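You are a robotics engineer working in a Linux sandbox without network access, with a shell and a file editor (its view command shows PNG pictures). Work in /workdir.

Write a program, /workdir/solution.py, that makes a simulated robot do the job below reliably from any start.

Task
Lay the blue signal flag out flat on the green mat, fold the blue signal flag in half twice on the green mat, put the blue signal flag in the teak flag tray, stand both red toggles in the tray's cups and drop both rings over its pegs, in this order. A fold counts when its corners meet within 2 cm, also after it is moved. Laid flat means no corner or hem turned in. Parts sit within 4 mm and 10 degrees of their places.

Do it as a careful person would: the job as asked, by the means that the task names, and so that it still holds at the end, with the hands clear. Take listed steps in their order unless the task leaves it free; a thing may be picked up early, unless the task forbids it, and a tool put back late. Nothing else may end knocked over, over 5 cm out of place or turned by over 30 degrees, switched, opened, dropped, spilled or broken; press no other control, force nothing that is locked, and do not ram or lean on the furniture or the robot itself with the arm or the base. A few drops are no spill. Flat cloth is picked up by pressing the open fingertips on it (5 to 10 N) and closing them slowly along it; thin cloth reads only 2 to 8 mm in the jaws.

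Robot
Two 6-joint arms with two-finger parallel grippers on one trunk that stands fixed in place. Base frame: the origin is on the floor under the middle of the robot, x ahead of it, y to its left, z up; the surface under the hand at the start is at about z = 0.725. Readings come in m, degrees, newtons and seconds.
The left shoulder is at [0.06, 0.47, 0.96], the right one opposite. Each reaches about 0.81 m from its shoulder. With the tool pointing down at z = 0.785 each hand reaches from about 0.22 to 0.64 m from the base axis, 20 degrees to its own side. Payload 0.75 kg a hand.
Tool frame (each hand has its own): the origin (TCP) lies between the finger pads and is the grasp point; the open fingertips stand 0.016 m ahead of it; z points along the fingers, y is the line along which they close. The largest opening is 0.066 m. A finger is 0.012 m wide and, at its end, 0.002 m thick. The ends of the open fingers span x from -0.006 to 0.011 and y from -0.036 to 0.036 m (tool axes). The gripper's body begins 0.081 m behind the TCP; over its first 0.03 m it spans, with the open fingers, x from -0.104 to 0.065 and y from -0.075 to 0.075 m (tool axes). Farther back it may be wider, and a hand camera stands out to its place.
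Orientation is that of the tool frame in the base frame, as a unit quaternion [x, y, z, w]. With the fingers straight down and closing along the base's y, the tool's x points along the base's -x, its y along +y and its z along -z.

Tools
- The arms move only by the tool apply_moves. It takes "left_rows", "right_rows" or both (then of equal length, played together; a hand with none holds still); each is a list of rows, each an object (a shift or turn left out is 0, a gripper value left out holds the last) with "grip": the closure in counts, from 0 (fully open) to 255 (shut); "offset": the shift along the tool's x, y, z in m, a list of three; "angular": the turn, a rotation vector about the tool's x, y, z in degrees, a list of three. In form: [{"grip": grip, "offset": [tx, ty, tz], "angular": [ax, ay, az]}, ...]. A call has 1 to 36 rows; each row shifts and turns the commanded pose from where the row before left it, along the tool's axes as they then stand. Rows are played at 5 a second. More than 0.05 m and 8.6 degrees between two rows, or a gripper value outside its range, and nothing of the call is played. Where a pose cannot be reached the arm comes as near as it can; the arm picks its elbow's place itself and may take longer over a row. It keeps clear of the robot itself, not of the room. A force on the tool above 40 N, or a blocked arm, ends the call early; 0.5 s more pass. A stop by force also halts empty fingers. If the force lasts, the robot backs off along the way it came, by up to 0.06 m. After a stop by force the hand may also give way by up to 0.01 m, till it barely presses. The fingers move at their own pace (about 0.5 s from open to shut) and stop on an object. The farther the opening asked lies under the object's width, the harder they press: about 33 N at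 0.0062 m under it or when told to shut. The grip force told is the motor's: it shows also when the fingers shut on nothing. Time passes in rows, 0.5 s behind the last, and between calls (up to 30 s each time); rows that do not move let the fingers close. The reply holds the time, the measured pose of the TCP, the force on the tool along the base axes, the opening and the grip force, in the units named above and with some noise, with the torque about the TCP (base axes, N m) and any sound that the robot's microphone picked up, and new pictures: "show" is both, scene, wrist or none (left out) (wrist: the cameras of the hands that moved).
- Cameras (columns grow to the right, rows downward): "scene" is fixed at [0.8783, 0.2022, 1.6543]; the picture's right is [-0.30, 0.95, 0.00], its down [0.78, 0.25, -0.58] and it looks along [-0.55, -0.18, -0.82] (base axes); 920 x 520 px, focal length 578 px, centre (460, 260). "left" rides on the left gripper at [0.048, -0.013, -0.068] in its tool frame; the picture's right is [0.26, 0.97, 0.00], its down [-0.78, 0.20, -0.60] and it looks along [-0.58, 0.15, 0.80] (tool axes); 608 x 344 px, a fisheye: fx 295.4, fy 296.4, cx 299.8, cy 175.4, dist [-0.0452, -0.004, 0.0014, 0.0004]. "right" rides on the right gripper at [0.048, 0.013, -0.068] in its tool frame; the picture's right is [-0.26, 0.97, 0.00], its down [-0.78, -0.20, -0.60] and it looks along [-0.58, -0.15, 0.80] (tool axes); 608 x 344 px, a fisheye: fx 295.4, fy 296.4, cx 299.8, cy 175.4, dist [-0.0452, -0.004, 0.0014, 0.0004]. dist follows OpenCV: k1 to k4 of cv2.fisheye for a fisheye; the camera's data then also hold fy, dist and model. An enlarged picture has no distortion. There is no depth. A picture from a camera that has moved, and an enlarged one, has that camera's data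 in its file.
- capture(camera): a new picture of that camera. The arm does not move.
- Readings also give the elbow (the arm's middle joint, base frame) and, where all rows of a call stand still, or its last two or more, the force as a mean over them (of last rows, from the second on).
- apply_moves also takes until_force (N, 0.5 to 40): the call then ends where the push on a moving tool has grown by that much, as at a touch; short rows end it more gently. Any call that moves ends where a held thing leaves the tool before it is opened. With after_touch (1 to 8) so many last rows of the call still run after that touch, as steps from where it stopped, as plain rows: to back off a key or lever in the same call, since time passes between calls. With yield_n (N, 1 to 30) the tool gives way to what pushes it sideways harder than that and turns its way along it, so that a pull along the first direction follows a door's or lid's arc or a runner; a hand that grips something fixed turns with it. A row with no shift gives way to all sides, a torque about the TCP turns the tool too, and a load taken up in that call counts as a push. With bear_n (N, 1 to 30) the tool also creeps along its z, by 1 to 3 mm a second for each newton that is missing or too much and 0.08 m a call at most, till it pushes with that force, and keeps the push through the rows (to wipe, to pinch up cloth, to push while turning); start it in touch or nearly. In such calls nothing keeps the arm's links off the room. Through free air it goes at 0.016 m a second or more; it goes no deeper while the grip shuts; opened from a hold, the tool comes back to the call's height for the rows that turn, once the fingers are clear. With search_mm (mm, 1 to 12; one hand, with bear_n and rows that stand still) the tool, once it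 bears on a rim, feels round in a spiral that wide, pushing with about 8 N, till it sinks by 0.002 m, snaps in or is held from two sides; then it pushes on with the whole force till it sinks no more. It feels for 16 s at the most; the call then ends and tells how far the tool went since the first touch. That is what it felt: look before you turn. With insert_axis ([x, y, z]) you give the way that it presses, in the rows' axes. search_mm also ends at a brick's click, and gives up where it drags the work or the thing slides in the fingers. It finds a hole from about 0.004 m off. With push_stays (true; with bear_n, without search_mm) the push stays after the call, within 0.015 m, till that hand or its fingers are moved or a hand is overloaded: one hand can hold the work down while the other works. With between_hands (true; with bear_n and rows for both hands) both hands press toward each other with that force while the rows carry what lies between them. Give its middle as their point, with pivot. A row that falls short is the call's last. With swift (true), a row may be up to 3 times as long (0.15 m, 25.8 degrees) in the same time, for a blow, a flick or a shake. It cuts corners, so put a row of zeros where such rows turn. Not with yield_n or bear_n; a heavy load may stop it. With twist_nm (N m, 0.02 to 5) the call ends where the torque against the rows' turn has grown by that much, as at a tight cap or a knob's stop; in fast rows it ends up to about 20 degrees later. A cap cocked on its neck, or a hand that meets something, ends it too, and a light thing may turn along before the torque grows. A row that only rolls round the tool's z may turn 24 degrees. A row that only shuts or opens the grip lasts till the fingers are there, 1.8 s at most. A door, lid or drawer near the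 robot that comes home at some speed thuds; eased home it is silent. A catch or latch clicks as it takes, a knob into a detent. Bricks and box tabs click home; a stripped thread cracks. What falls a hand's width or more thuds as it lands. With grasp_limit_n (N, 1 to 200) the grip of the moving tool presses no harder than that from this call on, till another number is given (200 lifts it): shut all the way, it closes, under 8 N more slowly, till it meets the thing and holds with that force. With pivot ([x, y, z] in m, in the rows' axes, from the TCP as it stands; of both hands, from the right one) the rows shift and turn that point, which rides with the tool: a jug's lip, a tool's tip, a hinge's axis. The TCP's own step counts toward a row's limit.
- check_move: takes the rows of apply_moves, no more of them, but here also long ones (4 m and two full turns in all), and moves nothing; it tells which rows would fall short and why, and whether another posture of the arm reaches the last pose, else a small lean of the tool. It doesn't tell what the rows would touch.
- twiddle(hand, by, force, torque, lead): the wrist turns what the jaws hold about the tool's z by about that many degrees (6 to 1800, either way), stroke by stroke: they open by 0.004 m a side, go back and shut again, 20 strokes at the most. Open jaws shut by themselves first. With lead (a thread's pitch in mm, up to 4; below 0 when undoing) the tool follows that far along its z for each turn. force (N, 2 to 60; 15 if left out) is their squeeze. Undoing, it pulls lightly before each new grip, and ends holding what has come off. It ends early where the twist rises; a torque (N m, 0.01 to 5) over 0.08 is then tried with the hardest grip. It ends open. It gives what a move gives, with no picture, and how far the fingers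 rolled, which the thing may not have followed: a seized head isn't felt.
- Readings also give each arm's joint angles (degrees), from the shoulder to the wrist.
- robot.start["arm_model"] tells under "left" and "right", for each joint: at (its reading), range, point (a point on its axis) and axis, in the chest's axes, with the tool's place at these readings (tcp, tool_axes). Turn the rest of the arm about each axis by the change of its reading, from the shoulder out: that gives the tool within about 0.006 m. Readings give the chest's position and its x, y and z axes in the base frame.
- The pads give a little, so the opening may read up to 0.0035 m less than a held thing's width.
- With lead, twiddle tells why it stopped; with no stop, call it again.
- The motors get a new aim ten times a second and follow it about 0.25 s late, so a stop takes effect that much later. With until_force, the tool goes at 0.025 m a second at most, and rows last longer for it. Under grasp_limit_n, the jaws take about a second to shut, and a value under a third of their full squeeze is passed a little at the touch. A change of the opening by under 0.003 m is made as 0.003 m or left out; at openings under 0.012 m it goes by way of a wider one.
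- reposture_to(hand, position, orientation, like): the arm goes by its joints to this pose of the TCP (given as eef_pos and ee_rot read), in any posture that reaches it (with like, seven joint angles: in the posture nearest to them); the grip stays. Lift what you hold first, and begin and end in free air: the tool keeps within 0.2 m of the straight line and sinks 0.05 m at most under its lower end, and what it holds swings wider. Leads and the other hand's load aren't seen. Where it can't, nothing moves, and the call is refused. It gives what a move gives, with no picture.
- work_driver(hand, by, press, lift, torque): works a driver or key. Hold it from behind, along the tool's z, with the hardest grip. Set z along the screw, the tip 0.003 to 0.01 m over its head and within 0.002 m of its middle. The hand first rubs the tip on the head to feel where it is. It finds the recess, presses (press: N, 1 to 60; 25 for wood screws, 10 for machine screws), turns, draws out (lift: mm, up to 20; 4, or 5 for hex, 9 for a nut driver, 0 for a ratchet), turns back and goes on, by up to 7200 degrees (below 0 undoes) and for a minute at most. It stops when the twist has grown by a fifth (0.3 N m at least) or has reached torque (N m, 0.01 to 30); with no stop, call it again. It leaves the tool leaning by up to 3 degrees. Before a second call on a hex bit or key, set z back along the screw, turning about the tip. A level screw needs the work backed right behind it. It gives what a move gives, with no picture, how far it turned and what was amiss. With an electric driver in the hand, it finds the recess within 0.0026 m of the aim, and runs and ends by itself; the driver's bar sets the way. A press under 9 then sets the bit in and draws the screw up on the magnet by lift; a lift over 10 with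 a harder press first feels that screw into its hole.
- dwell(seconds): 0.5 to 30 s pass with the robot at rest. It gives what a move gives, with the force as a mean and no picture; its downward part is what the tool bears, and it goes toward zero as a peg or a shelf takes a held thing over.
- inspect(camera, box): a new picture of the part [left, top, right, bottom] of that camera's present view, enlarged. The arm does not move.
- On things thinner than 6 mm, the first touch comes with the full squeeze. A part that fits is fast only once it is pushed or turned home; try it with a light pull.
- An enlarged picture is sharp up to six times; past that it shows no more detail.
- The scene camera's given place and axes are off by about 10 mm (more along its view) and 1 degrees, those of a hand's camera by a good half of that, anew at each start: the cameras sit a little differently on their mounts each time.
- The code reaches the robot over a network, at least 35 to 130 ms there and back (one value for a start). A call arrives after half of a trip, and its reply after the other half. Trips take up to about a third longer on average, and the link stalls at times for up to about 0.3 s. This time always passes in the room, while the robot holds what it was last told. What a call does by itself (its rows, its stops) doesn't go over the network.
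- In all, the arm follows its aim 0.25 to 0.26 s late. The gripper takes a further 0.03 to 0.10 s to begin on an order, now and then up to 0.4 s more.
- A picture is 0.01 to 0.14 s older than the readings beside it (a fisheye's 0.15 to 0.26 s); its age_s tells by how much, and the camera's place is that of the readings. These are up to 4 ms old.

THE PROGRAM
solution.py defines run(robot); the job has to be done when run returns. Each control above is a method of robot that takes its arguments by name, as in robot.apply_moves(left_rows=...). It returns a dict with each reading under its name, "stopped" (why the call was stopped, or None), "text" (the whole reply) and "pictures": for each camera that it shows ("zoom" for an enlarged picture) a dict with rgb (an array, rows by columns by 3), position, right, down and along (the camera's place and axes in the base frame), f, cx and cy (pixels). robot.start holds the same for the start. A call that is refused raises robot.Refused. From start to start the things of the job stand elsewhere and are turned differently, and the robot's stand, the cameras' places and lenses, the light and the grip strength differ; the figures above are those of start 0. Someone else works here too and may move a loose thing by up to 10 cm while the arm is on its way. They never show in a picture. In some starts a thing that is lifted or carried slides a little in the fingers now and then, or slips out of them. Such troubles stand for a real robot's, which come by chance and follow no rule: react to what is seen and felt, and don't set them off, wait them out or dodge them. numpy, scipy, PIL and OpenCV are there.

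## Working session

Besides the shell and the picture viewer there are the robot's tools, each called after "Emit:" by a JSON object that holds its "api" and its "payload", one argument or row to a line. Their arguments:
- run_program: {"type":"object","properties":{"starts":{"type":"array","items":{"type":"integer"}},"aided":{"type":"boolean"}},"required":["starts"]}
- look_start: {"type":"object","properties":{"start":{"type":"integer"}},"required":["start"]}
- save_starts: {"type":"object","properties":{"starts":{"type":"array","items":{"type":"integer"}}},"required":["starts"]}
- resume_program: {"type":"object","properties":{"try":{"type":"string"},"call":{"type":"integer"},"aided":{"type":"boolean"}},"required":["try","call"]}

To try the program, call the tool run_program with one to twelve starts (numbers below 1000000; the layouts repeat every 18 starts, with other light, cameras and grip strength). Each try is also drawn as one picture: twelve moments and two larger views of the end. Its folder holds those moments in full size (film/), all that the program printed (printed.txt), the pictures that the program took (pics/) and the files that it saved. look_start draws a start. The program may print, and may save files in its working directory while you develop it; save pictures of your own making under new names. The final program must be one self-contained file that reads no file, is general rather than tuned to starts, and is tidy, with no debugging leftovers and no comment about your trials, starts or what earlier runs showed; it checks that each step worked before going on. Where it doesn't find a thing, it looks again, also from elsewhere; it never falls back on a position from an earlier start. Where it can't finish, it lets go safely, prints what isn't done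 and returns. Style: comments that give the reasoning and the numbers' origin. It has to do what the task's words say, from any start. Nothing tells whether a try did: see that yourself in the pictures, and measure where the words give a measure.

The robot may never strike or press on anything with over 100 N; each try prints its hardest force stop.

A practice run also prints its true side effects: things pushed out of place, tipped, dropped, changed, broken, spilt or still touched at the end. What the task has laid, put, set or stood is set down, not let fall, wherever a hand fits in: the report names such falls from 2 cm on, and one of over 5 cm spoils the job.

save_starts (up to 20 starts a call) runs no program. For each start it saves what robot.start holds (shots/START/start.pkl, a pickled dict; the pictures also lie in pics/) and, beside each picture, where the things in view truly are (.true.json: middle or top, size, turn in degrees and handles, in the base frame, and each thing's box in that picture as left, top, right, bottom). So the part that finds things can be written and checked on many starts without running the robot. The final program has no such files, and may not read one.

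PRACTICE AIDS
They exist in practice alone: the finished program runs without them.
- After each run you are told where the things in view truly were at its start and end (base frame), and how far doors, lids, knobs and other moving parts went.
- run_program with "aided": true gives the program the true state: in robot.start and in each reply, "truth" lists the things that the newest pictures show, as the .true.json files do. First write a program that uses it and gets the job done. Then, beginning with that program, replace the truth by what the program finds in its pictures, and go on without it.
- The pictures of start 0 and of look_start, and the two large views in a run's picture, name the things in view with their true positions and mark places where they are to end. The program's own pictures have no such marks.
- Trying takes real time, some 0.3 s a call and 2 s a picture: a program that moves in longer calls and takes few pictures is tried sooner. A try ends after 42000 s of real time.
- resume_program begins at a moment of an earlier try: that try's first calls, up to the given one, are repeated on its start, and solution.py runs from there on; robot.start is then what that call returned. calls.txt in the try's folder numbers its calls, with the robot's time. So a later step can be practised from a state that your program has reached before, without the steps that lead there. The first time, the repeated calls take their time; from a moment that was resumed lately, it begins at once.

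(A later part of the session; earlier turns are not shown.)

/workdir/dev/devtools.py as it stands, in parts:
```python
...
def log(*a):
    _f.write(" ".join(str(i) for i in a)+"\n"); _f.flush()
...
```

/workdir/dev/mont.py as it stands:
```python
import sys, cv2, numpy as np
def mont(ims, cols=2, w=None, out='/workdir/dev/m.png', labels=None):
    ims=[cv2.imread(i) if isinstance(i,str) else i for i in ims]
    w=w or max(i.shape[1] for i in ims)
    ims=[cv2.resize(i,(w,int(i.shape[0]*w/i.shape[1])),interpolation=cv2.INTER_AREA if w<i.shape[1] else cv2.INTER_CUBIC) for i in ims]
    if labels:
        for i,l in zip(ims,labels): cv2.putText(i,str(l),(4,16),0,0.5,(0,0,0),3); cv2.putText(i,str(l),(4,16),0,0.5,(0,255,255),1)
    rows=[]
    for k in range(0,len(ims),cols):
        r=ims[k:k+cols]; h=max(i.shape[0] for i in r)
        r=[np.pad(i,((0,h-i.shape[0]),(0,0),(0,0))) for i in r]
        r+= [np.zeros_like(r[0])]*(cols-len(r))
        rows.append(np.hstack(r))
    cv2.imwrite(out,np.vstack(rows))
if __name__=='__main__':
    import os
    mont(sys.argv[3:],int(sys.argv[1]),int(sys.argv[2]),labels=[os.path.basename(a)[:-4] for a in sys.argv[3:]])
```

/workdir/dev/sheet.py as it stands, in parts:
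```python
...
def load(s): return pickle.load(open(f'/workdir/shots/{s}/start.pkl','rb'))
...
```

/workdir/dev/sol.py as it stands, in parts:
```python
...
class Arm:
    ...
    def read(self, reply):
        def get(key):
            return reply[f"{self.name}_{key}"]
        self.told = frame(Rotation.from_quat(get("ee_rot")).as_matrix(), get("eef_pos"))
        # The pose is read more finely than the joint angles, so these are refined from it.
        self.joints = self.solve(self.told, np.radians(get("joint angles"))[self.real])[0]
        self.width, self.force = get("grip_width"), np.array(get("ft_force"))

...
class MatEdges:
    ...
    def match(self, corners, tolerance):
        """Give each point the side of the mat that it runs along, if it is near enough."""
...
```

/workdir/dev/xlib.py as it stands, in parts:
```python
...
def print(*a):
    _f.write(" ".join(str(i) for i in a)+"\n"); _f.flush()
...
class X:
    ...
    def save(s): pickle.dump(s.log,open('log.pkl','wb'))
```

```bash
cd /workdir; cat > dev/an12.py <<'EOF'
import re,glob,numpy as np
rows=[]
for s in range(0,216,18):
    t=open(f'runs/012_start{s}/log.txt').read().split('CYCLE')[1:]
    for c in t:
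        k,F,slow=map(int,re.match(r' (\d+) F (\d+) slow (\d)',c).groups())
        def S(tag):
            m=re.search(r'S '+tag+r' (.*)',c).group(1); return [[float(x) for x in re.findall(r'-?\d+\.\d+',h)[:7]] for h in m.split('|')],('stopped' in m)
        b,_=S('bear'); se,_=S('set'); sh,stp=S('shut')
        v=re.search(r'S V (.*)',c); v=[float(x) for x in re.findall(r'\((-?[\d.]+)\)',v.group(1))] if v else [np.nan]*2
        d=[float(x) for x in re.findall(r'-?\d+\.',re.search(r'S draw (.*)',c).group(1))]
        l=[float(x) for x in re.findall(r'-?\d+\.',re.search(r'S left (.*)',c).group(1))]
        for h in (0,1): rows.append((s,k,h,F,slow,b[h][0],v[h],se[h][0],se[h][4],se[h][5],sh[h][0],sh[h][1]-se[h][1],sh[h][6]*1000,d[2*h],d[2*h+1],l[2*h],l[2*h+1],stp))
R=np.array(rows,float); np.save('dev/r12.npy',R)
print('s k h F slow | bear V set Fz Ty | shutroll dz w | draw near far | left')
for r in R:
    if r[1]<2: print('%3d %d %d %2d %d | %5.2f %5.2f %5.2f %5.1f %5.2f | %5.2f %5.2f %4.1f | %4d %4d | %4d %4d %d'%tuple(r))
for k in range(7):
    m=R[:,1]==k; print(k,'empty',(R[m,12]<0.5).sum(),'V mean',[np.nanmean(R[m&(R[:,2]==h),6]).round(2) for h in(0,1)],'sd',[np.nanstd(R[m&(R[:,2]==h),6]).round(2) for h in(0,1)],'bear',[R[m&(R[:,2]==h),5].mean().round(2) for h in(0,1)],[R[m&(R[:,2]==h),5].std().round(2) for h in(0,1)])
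for F in(5,8,11):
    for sl in(0,1):
        m=(R[:,3]==F)&(R[:,4]==sl); print(F,sl,m.sum(),'empty',(R[m,12]<0.5).sum(),'asym',np.abs(R[m,13]+R[m,14]).mean().round(1),'stopped',R[m,17].sum())
for lo,hi in((-9,-1),(-1,-.4),(-.4,.4),(.4,1),(1,9)):
    for h in (0,1):
        m=(R[:,7]>lo)&(R[:,7]<=hi)&(R[:,2]==h); print(lo,hi,h,m.sum(),'empty',(R[m,12]<0.5).sum(),'near',R[m,13].mean().round(),'far',R[m,14].mean().round())
EOF
python3 dev/an12.py 2>/dev/null
```

```text
s k h F slow | bear V set Fz Ty | shutroll dz w | draw near far | left
  0 0 0  5 0 |  0.10  0.06  1.38   5.6  0.42 |  1.42 -0.70  0.0 |   36   30 |    1  -18 0
  0 0 1  5 0 | -0.61 -0.28  1.23   2.3 -0.22 |  1.22 -0.51  0.0 |  -20  -24 |   40    9 0
  0 1 0  8 1 |  0.27   nan  0.01   9.4 -0.33 | -0.40  0.06  1.9 |   38  -44 |   45   -4 0
  0 1 1  8 1 |  0.03   nan -0.81   5.6  0.35 | -0.84 -0.59  0.0 |   30   19 |   -3  -14 0
 18 0 0  8 0 |  0.47 -0.19  1.33   9.7  0.52 |  1.19 -0.81  0.0 |   32   27 |   -2   -5 0
 18 0 1  8 0 | -0.36  0.22 -0.41   6.8  0.04 | -0.10 -0.28  1.5 |   38  -19 |   10  -16 0
 18 1 0 11 1 |  0.17   nan -0.81  10.5 -0.48 | -1.10 -0.51  0.0 |   -8  -41 |   16   -7 0
 18 1 1 11 1 | -0.43   nan  0.46  12.6 -0.62 |  0.72  0.14  1.7 |   17  -33 |   15   -5 0
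 36 0 0 11 0 |  0.04 -0.23 -0.11  10.7 -0.05 | -0.45 -0.23  1.7 |   35  -43 |   60   -8 0
 36 0 1 11 0 | -0.52  0.08 -1.21   8.0  0.01 | -0.77 -0.65  1.7 |   39  -20 |   12  -48 0
 36 1 0  5 1 |  0.14   nan -0.93   1.9 -0.10 | -0.92 -1.00  1.7 |   33  -23 |   20  -14 0
 36 1 1  5 1 |  0.36   nan -0.33  -0.4  0.20 | -0.67  0.80  0.0 |   10   10 |    7    7 0
 54 0 0  5 1 | -0.09 -0.17 -0.78   7.1 -0.12 | -0.34 -0.26  1.9 |   20  -38 |   37   -8 0
 54 0 1  5 1 | -0.11 -0.01 -0.06   2.0 -0.13 |  0.11  0.04  1.9 |   38  -32 |    7  -29 0
 54 1 0  8 0 |  0.17   nan -0.53   7.2 -0.39 | -1.06 -0.63  0.0 |  -29  -35 |    6  -13 0
 54 1 1  8 0 |  0.04   nan  0.04   8.3  0.37 | -0.06  0.02  1.9 |   40  -28 |    7  -22 0
 72 0 0  8 1 |  0.35  0.01  1.22   7.6  0.44 |  1.44 -0.48  0.0 |   37   28 |    0   -2 0
 72 0 1  8 1 |  0.14  0.10  1.77   7.3 -0.36 |  1.95 -0.96  0.0 |  -29  -37 |    2    2 0
 72 1 0 11 0 |  0.07   nan  0.32  11.2  0.53 |  0.36 -0.20  1.5 |   42  -43 |   11  -39 0
 72 1 1 11 0 | -0.29   nan -1.28   8.1  0.44 | -1.50 -0.74  1.5 |   41   -4 |    7  -30 0
 90 0 0 11 1 |  0.52  0.21  0.46  12.7  0.62 |  1.05 -0.35  0.0 |   34   20 |    7  -10 0
 90 0 1 11 1 | -0.64  0.04 -0.25   8.7  0.08 | -0.45 -0.09  1.6 |   42  -16 |   10  -25 0
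 90 1 0  5 0 |  0.22   nan -1.19   5.2 -0.27 | -1.44 -0.21  0.0 |  -27  -32 |    3    1 0
 90 1 1  5 0 |  0.21   nan  0.50   5.4 -0.39 |  1.06 -0.14  0.0 |  -15  -39 |    8  -13 0
108 0 0  5 0 |  0.46 -0.28 -0.85   5.1 -0.18 | -0.78 -0.09  0.0 |  -14  -42 |   10   -9 0
108 0 1  5 0 | -0.45 -0.06  1.24   1.9 -0.17 |  1.48 -0.29  0.0 |  -14  -15 |   16   10 0
108 1 0  8 1 | -0.05   nan  0.92   4.4  0.36 |  1.14 -0.18  0.0 |   31   29 |   -5  -21 0
108 1 1  8 1 | -0.12   nan  0.35   8.2 -0.43 |  0.60 -0.17  1.8 |   25  -42 |   39   -6 0
126 0 0  8 0 |  0.59 -0.21 -0.06   8.8  0.27 | -0.06  0.00  1.6 |   34  -44 |   11  -15 0
126 0 1  8 0 | -0.48  0.16 -0.98   5.0 -0.01 | -0.83 -0.65  0.0 |   36   33 |    1  -12 0
126 1 0 11 1 |  0.22   nan -1.07  11.7 -0.52 | -1.33 -0.23  1.6 |    8  -30 |   16  -11 0
126 1 1 11 1 | -0.37   nan  0.76  11.6 -0.53 |  1.12 -0.19  0.0 |  -13  -38 |    9   -4 0
144 0 0 11 0 |  0.32 -0.36 -0.65   8.3 -0.22 | -0.40 -0.06  1.4 |   34  -41 |   33  -14 0
144 0 1 11 0 |  0.20  0.15  1.25  13.5 -0.54 |  1.03 -0.35  1.8 |   17  -35 |   45   -3 0
144 1 0  5 1 |  0.77   nan -1.04   2.1 -0.11 | -1.28  0.07  1.8 |   18   -9 |   12   -6 0
144 1 1  5 1 |  0.37   nan -1.48   2.1  0.27 | -1.65 -0.44  1.4 |   30   -2 |    4   -4 0
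162 0 0  5 1 |  0.01 -0.13 -0.36   0.6 -0.03 | -0.36  0.01  1.8 |   -2  -43 |    4   -7 0
162 0 1  5 1 |  0.10  0.13 -0.99   3.3 -0.10 | -0.84 -0.56  0.0 |   36   32 |    2    2 0
162 1 0  8 0 |  0.41   nan  1.37   4.3  0.36 |  1.34 -0.70  1.8 |   38  -11 |    1  -36 0
162 1 1  8 0 |  0.31   nan -0.58   4.5  0.34 | -0.43 -0.12  0.0 |   37    0 |    2  -25 0
180 0 0  8 1 |  0.01 -0.00 -0.10   9.8  0.39 |  0.23  0.13  1.9 |   37  -36 |    4  -47 0
180 0 1  8 1 | -0.80  0.34  0.22   8.4 -0.14 |  0.14  0.00  1.9 |   33  -36 |   12   -8 0
180 1 0 11 0 |  0.27   nan -0.01  11.7 -0.03 |  0.09  0.01  1.6 |   40  -39 |   20  -19 0
180 1 1 11 0 | -0.46   nan  0.52  11.5 -0.59 |  0.81 -0.36  1.6 |    6  -46 |   22  -30 0
198 0 0 11 1 | -0.11 -0.31  0.13   9.8  0.49 |  0.07  0.10  1.6 |   35  -52 |    4  -52 0
198 0 1 11 1 | -0.66 -0.00  0.74  10.6 -0.45 |  0.99 -0.39  1.6 |    7  -44 |   45   -8 0
198 1 0  5 0 |  0.28   nan  0.48  -2.3  0.13 |  0.97  0.35  0.0 |   17    8 |   11    9 0
198 1 1  5 0 | -0.43   nan  1.24   5.0 -0.28 |  1.72 -0.63  0.0 |  -30  -34 |  -14  -29 0
0 empty 10 V mean [np.float64(-0.13), np.float64(0.07)] sd [np.float64(0.16), np.float64(0.15)] bear [np.float64(0.22), np.float64(-0.35)] [np.float64(0.24), np.float64(0.33)]
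1 empty 11 V mean [np.float64(nan), np.float64(nan)] sd [np.float64(nan), np.float64(nan)] bear [np.float64(0.25), np.float64(-0.06)] [np.float64(0.19), np.float64(0.31)]
2 empty 4 V mean [np.float64(0.02), np.float64(0.2)] sd [np.float64(0.23), np.float64(0.09)] bear [np.float64(0.12), np.float64(-0.21)] [np.float64(0.23), np.float64(0.32)]
3 empty 5 V mean [np.float64(nan), np.float64(nan)] sd [np.float64(nan), np.float64(nan)] bear [np.float64(0.14), np.float64(0.09)] [np.float64(0.13), np.float64(0.33)]
4 empty 0 V mean [np.float64(-0.12), np.float64(0.11)] sd [np.float64(0.21), np.float64(0.22)] bear [np.float64(0.2), np.float64(-0.31)] [np.float64(0.25), np.float64(0.29)]
5 empty 10 V mean [np.float64(nan), np.float64(nan)] sd [np.float64(nan), np.float64(nan)] bear [np.float64(0.35), np.float64(-0.54)] [np.float64(0.32), np.float64(0.36)]
6 empty 0 V mean [np.float64(0.05), np.float64(0.02)] sd [np.float64(0.25), np.float64(0.26)] bear [np.float64(0.19), np.float64(-0.29)] [np.float64(0.24), np.float64(0.35)]
5 0 28 empty 13 asym 30.4 stopped 0.0
5 1 28 empty 5 asym 17.9 stopped 0.0
8 0 28 empty 7 asym 30.5 stopped 0.0
8 1 28 empty 6 asym 22.1 stopped 0.0
11 0 28 empty 4 asym 22.2 stopped 0.0
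11 1 28 empty 5 asym 22.3 stopped 0.0
-9 -1 0 9 empty 5 near -9.0 far -26.0
-9 -1 1 12 empty 3 near 22.0 far -12.0
-1 -0.4 0 18 empty 4 near 15.0 far -35.0
-1 -0.4 1 17 empty 8 near 30.0 far -9.0
-0.4 0.4 0 24 empty 1 near 24.0 far -36.0
-0.4 0.4 1 26 empty 3 near 25.0 far -28.0
0.4 1 0 17 empty 4 near 19.0 far -13.0
0.4 1 1 15 empty 2 near 15.0 far -35.0
1 9 0 16 empty 6 near 26.0 far -3.0
1 9 1 14 empty 4 near 2.0 far -33.0
```

```bash
cd /workdir; python3 dev/mont.py 3 608 runs/012_start180/s01* runs/012_start180/s02* runs/012_start36/s01* runs/012_start72/s01* runs/012_start198/s02* runs/012_start90/s02*
```

```text
(no output)
```

View /workdir/dev/m.png

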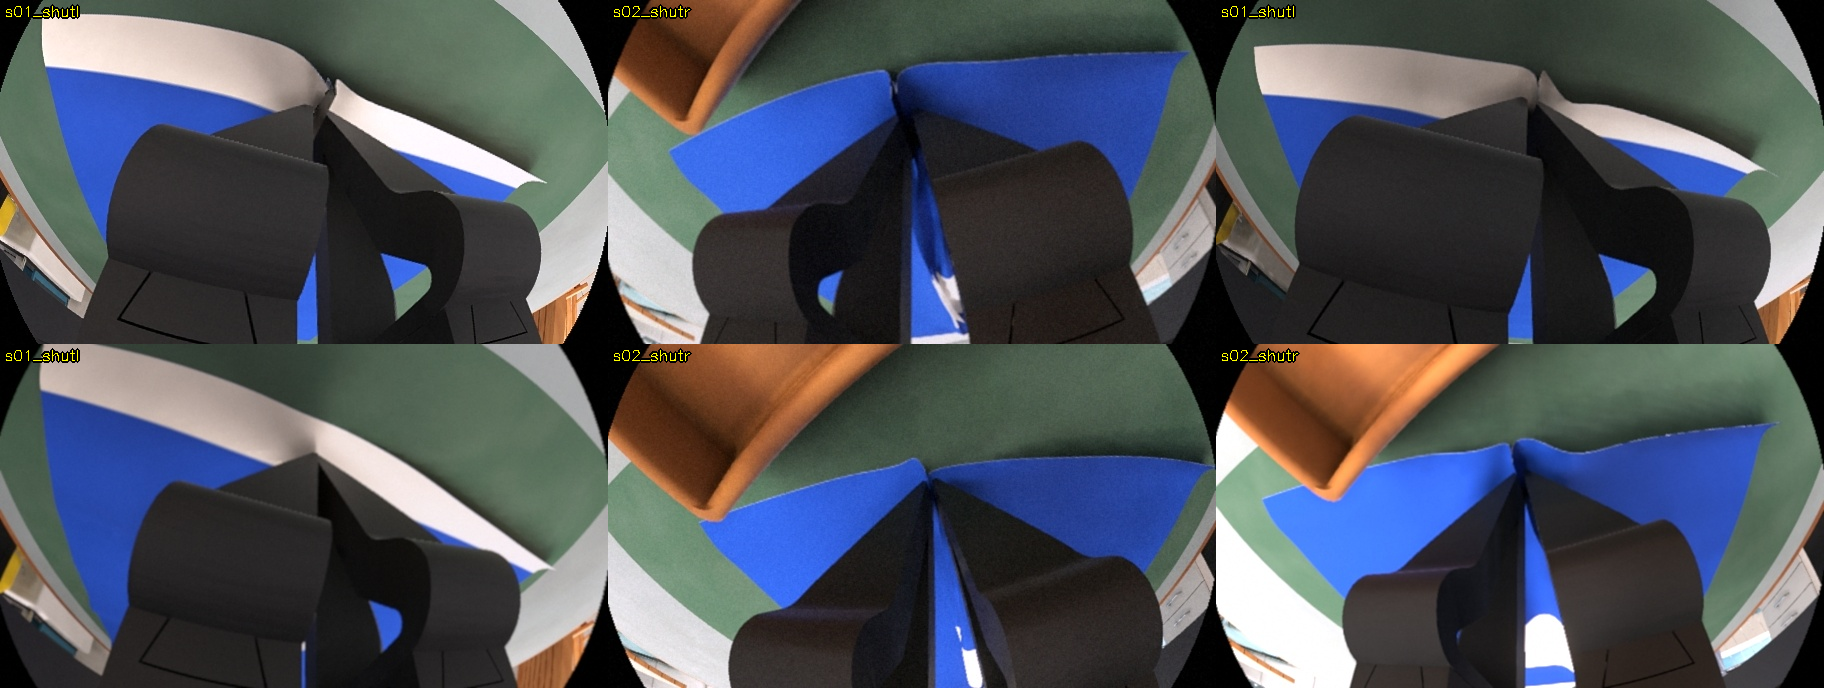

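```bash
cd /workdir; sed -n '/transport/,$p' dev/x6.py | head -70; cat dev/plan2.py; python3 - <<'EOF'
import json
for s in range(18):
    t=json.load(open(f'/workdir/shots/{s}/pics/000_scene.true.json'))['things']
    g=lambda n:[x for x in t if x['name']==n]
    m=g('green mat')[0]['top']; tr=g('teak flag tray')[0]
    print(s,m[:2],tr['centre'][:2],tr['yaw'],[ (x['top'][:2]) for x in g('teak flag tray inside')], g('toggle board')[0]['centre'][:2] if g('toggle board') else None)
EOF
```

```text
import sys,pickle; sys.path.insert(0,'/workdir/dev'); import sol; from sol import *
st=pickle.load(open('/workdir/shots/0/start.pkl','rb')); L,R=Arm('left',st),Arm('right',st)
def show(P):
    q={a:a.posture(p[0]) for a,p in P.items()}
    for k in range(len(P[L])):
        s=''
        for a in (L,R):
            T=P[a][k]; q[a],ok=a.solve(T,q[a]); s+=f"{a.name[0]} {tips_of(T).round(3)} {a.stretch(T):.3f}{'' if ok else '!!'} {np.degrees(q[a][3:]).round()} plat {platform_gap(T)*1000:.0f} | "
        print(s,'gap',round(hand_gap(P[L][k],P[R][k])*1000))
np.set_printoptions(suppress=True)
if __name__=='__main__':
  for ln in (20,28):
    G={L:resting(tips_at([0.405,0.0,TABLE],attitude(0,0))),R:resting(tips_at([0.30,0.0,TABLE],attitude(0,ln)))}
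    bar=Bar(G,np.array([0,1.,0]))
    show(bar.path([(bar.middle,0),((0.34,0.03),0.18),((0.43,0.0),0.18,45,0,10),((0.48,-0.03),0.18,50,20,10),((0.50,-0.02),0.18,65,30,0),((0.42,0.02),0.13,80,25,0),((0.31,0.02),0.015,80,10,0),((0.29,0.02),0.015,80,0,0),((0.29,0.05),0.015,60,10,0)])); print()
0 [0.415, 0.005] [0.385, -0.369] -66.0 [[0.408, -0.359]] [0.314, 0.325]
1 [0.465, -0.045] [0.487, -0.371] -96.0 [[0.512, -0.373]] [0.394, 0.277]
2 [0.415, 0.055] [0.446, -0.271] -106.0 [[0.47, -0.278]] [0.35, 0.385]
3 [0.415, -0.045] [0.369, -0.431] -101.0 [[0.394, -0.436]] [0.389, 0.27]
4 [0.415, -0.045] [0.397, -0.343] -88.0 [[0.422, -0.342]] [0.345, 0.278]
5 [0.415, -0.045] [0.385, -0.314] -85.0 [[0.41, -0.312]] [0.35, 0.285]
6 [0.415, -0.045] [0.414, -0.348] -107.0 [[0.438, -0.355]] [0.35, 0.285]
7 [0.415, 0.055] [0.445, -0.216] -70.0 [[0.468, -0.207]] [0.352, 0.358]
8 [0.415, -0.045] [0.434, -0.343] -100.0 [[0.459, -0.347]] [0.35, 0.285]
9 [0.415, 0.055] [0.416, -0.314] -63.0 [[0.438, -0.302]] [0.343, 0.381]
10 [0.415, -0.045] [0.364, -0.427] -88.0 [[0.389, -0.426]] [0.354, 0.251]
11 [0.415, 0.055] [0.417, -0.313] -82.0 [[0.442, -0.31]] [0.351, 0.381]
12 [0.415, 0.105] [0.407, -0.277] -93.0 [[0.432, -0.278]] [0.35, 0.435]
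13 [0.415, -0.045] [0.394, -0.389] -94.0 [[0.419, -0.39]] [0.37, 0.27]
14 [0.465, -0.095] [0.469, -0.418] -72.0 [[0.493, -0.411]] [0.4, 0.235]
15 [0.415, -0.045] [0.37, -0.39] -104.0 [[0.394, -0.397]] [0.35, 0.285]
16 [0.415, 0.105] [0.365, -0.245] -84.0 [[0.39, -0.242]] [0.35, 0.435]
17 [0.415, -0.045] [0.403, -0.372] -114.0 [[0.426, -0.382]] [0.348, 0.259]
```

```bash
cd /workdir; grep -n "Clow" dev/x6.py; sed -n '78,114p' dev/x6.py | cut -c1-260
```

```text
87:    mode=['Clow','Cfull','Bedge','Balong','Clow','Cfull','Bedge','Balong','Aedge','Aalong','Aedge','Aalong'][V%12]; log('mode',mode)
95:        if mode=='Clow':
    mid=at(e-0.065*w,TABLE)
    rig.move({L:park(L),R:viewpoint(R,mid,0.27,50,0)},0.22,jaws={L:JAW,R:JAW},rest=2); gaps(rig,'rest'); shot(rig,'fold2',mid,0.17); v=wrist(rig,R,'fold2')
    p=Plan(v,mid,np.array([0.15,0.14]),TABLE+0.004); rgb=smooth(p.rgb); m=is_blue(rgb)|((rgb.min(2)>120)&(np.abs(apply(inverse(mat.pose),p.points)[...,:2])<MAT/2-0.004).all(2))
    m=blobs(opened(m,2))[0]; Q=cv2.boxPoints(cv2.minAreaRect(p.points[m][:,:2].astype(np.float32))); log('quarter',Q.tolist())
    Q=np.c_[Q,np.full(4,TABLE)]
    def corner(sx,sy): return Q[np.argmax(Q[:,0]*sx+Q[:,1]*sy)]
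    nr,nl,fr,fl=corner(-1,-1),corner(-1,1),corner(1,-1),corner(1,1)
    t=thing(robot.start,'teak flag tray inside')[0]; log(t); tc=at(np.array(t.get('centre',t.get('top')))[:2]+off,0.731); ty=thing(robot.start,'teak flag tray')[0]['yaw']+90
    A=heading(ty); Lf=heading(ty+90)
    mode=['Clow','Cfull','Bedge','Balong','Clow','Cfull','Bedge','Balong','Aedge','Aalong','Aedge','Aalong'][V%12]; log('mode',mode)
    def go(stations,R0,pull0,speed=0.07):
        P=[tips_at(p,turn(UP*np.radians(wrapped(b-pull0)))@R0) for p,b in stations]; check({R:P},'carry'); rig.move({R:P},speed)
    if mode[0]=='C':
        b=unit(unit(fr-nr)+unit(nl-nr)); d=0.027 if V<4 else 0.037
        T=tips_at(nr+b*d,attitude(bearing(b),0)); rig.move({R:shifted(T,UP*0.08)},0.2)
        press(rig,{R:T},4 if V<4 else 10,clear=0.015,within=0.003); pinch(rig,[R]); gaps(rig,'shut3')
        diag=unit(0.19*A+0.15*Lf); end=tc-0.082*A-0.085*Lf; p0=tips_of(T); pull0=bearing(-unit(fl-nr)); pe=bearing(-diag)
        if mode=='Clow':
            go([(p0+UP*0.02,pull0),(at(tc+0.06*A+0.16*Lf,0.785),ty-80),(at(tc+0.065*A+0.05*Lf,0.785),ty-100)],T[:3,:3],pull0); gaps(rig,'mid'); shot(rig,'mid',(0.42,-0.15))
            go([(at(end+0.12*diag,0.77),pe),(end+UP*0.008,pe)],T[:3,:3],pull0)
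        else:
            go([(at(p0+0.1*unit(fl-nr),TABLE+0.12),pull0),(at(p0+0.1*unit(fl-nr)-[0,0.08,0],TABLE+0.235),pull0),(at(end+0.23*diag,TABLE+0.235),pe)],T[:3,:3],pull0,0.1); gaps(rig,'mid'); shot(rig,'mid',(0.42,-0.15))
            go([(at(end+0.21*diag,0.731+0.2),pe),(end+UP*0.008,pe)],T[:3,:3],pull0)
        out=-diag*0.0
    else:
        a,b=(nr,fr) if mode[0]=='B' else (nl,nr); n=np.cross(unit(b-a),UP); em=(a+b)/2; pull0=bearing(n)
        if mode[1:]=='edge': T=tips_at(em-n*0.022,attitude(pull0+90,0,3)); log('tips z',apply(T,TIP_CORNERS),n)
        else: T=tips_at(em-n*0.016,attitude(pull0+180,0))
        rig.move({R:shifted(T,UP*0.08)},0.2)
        press(rig,{R:T},10 if V<4 or V in(8,9) else 16,clear=0.015,within=0.003); pinch(rig,[R]); gaps(rig,'shut3')
        p0=tips_of(T); end=tc-0.085*Lf; pe=ty-90
        st=[(p0+UP*0.02,pull0)]
        if mode[0]=='A': st+=[(p0+[-0.01,-0.06,0.025],-110)]
        go(st+[(at(tc+0.18*Lf,0.78),pe),(at(tc+0.06*Lf,0.78),pe)],T[:3,:3],pull0); gaps(rig,'mid'); shot(rig,'mid',(0.42,-0.15))
        go([(at(end+0.03*Lf,0.76),pe),(end+UP*0.008,pe)],T[:3,:3],pull0)
    gaps(rig,'in'); rig.hold([R],1,jaws={R:0.025}); rig.move({R:shifted(R.pose,UP*0.08)},0.08)
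    rig.move({R:viewpoint(R,tc,0.28,ty,-10)},0.22,jaws={R:JAW},rest=2); gaps(rig,'TRAY'); wrist(rig,R,'tray')
```

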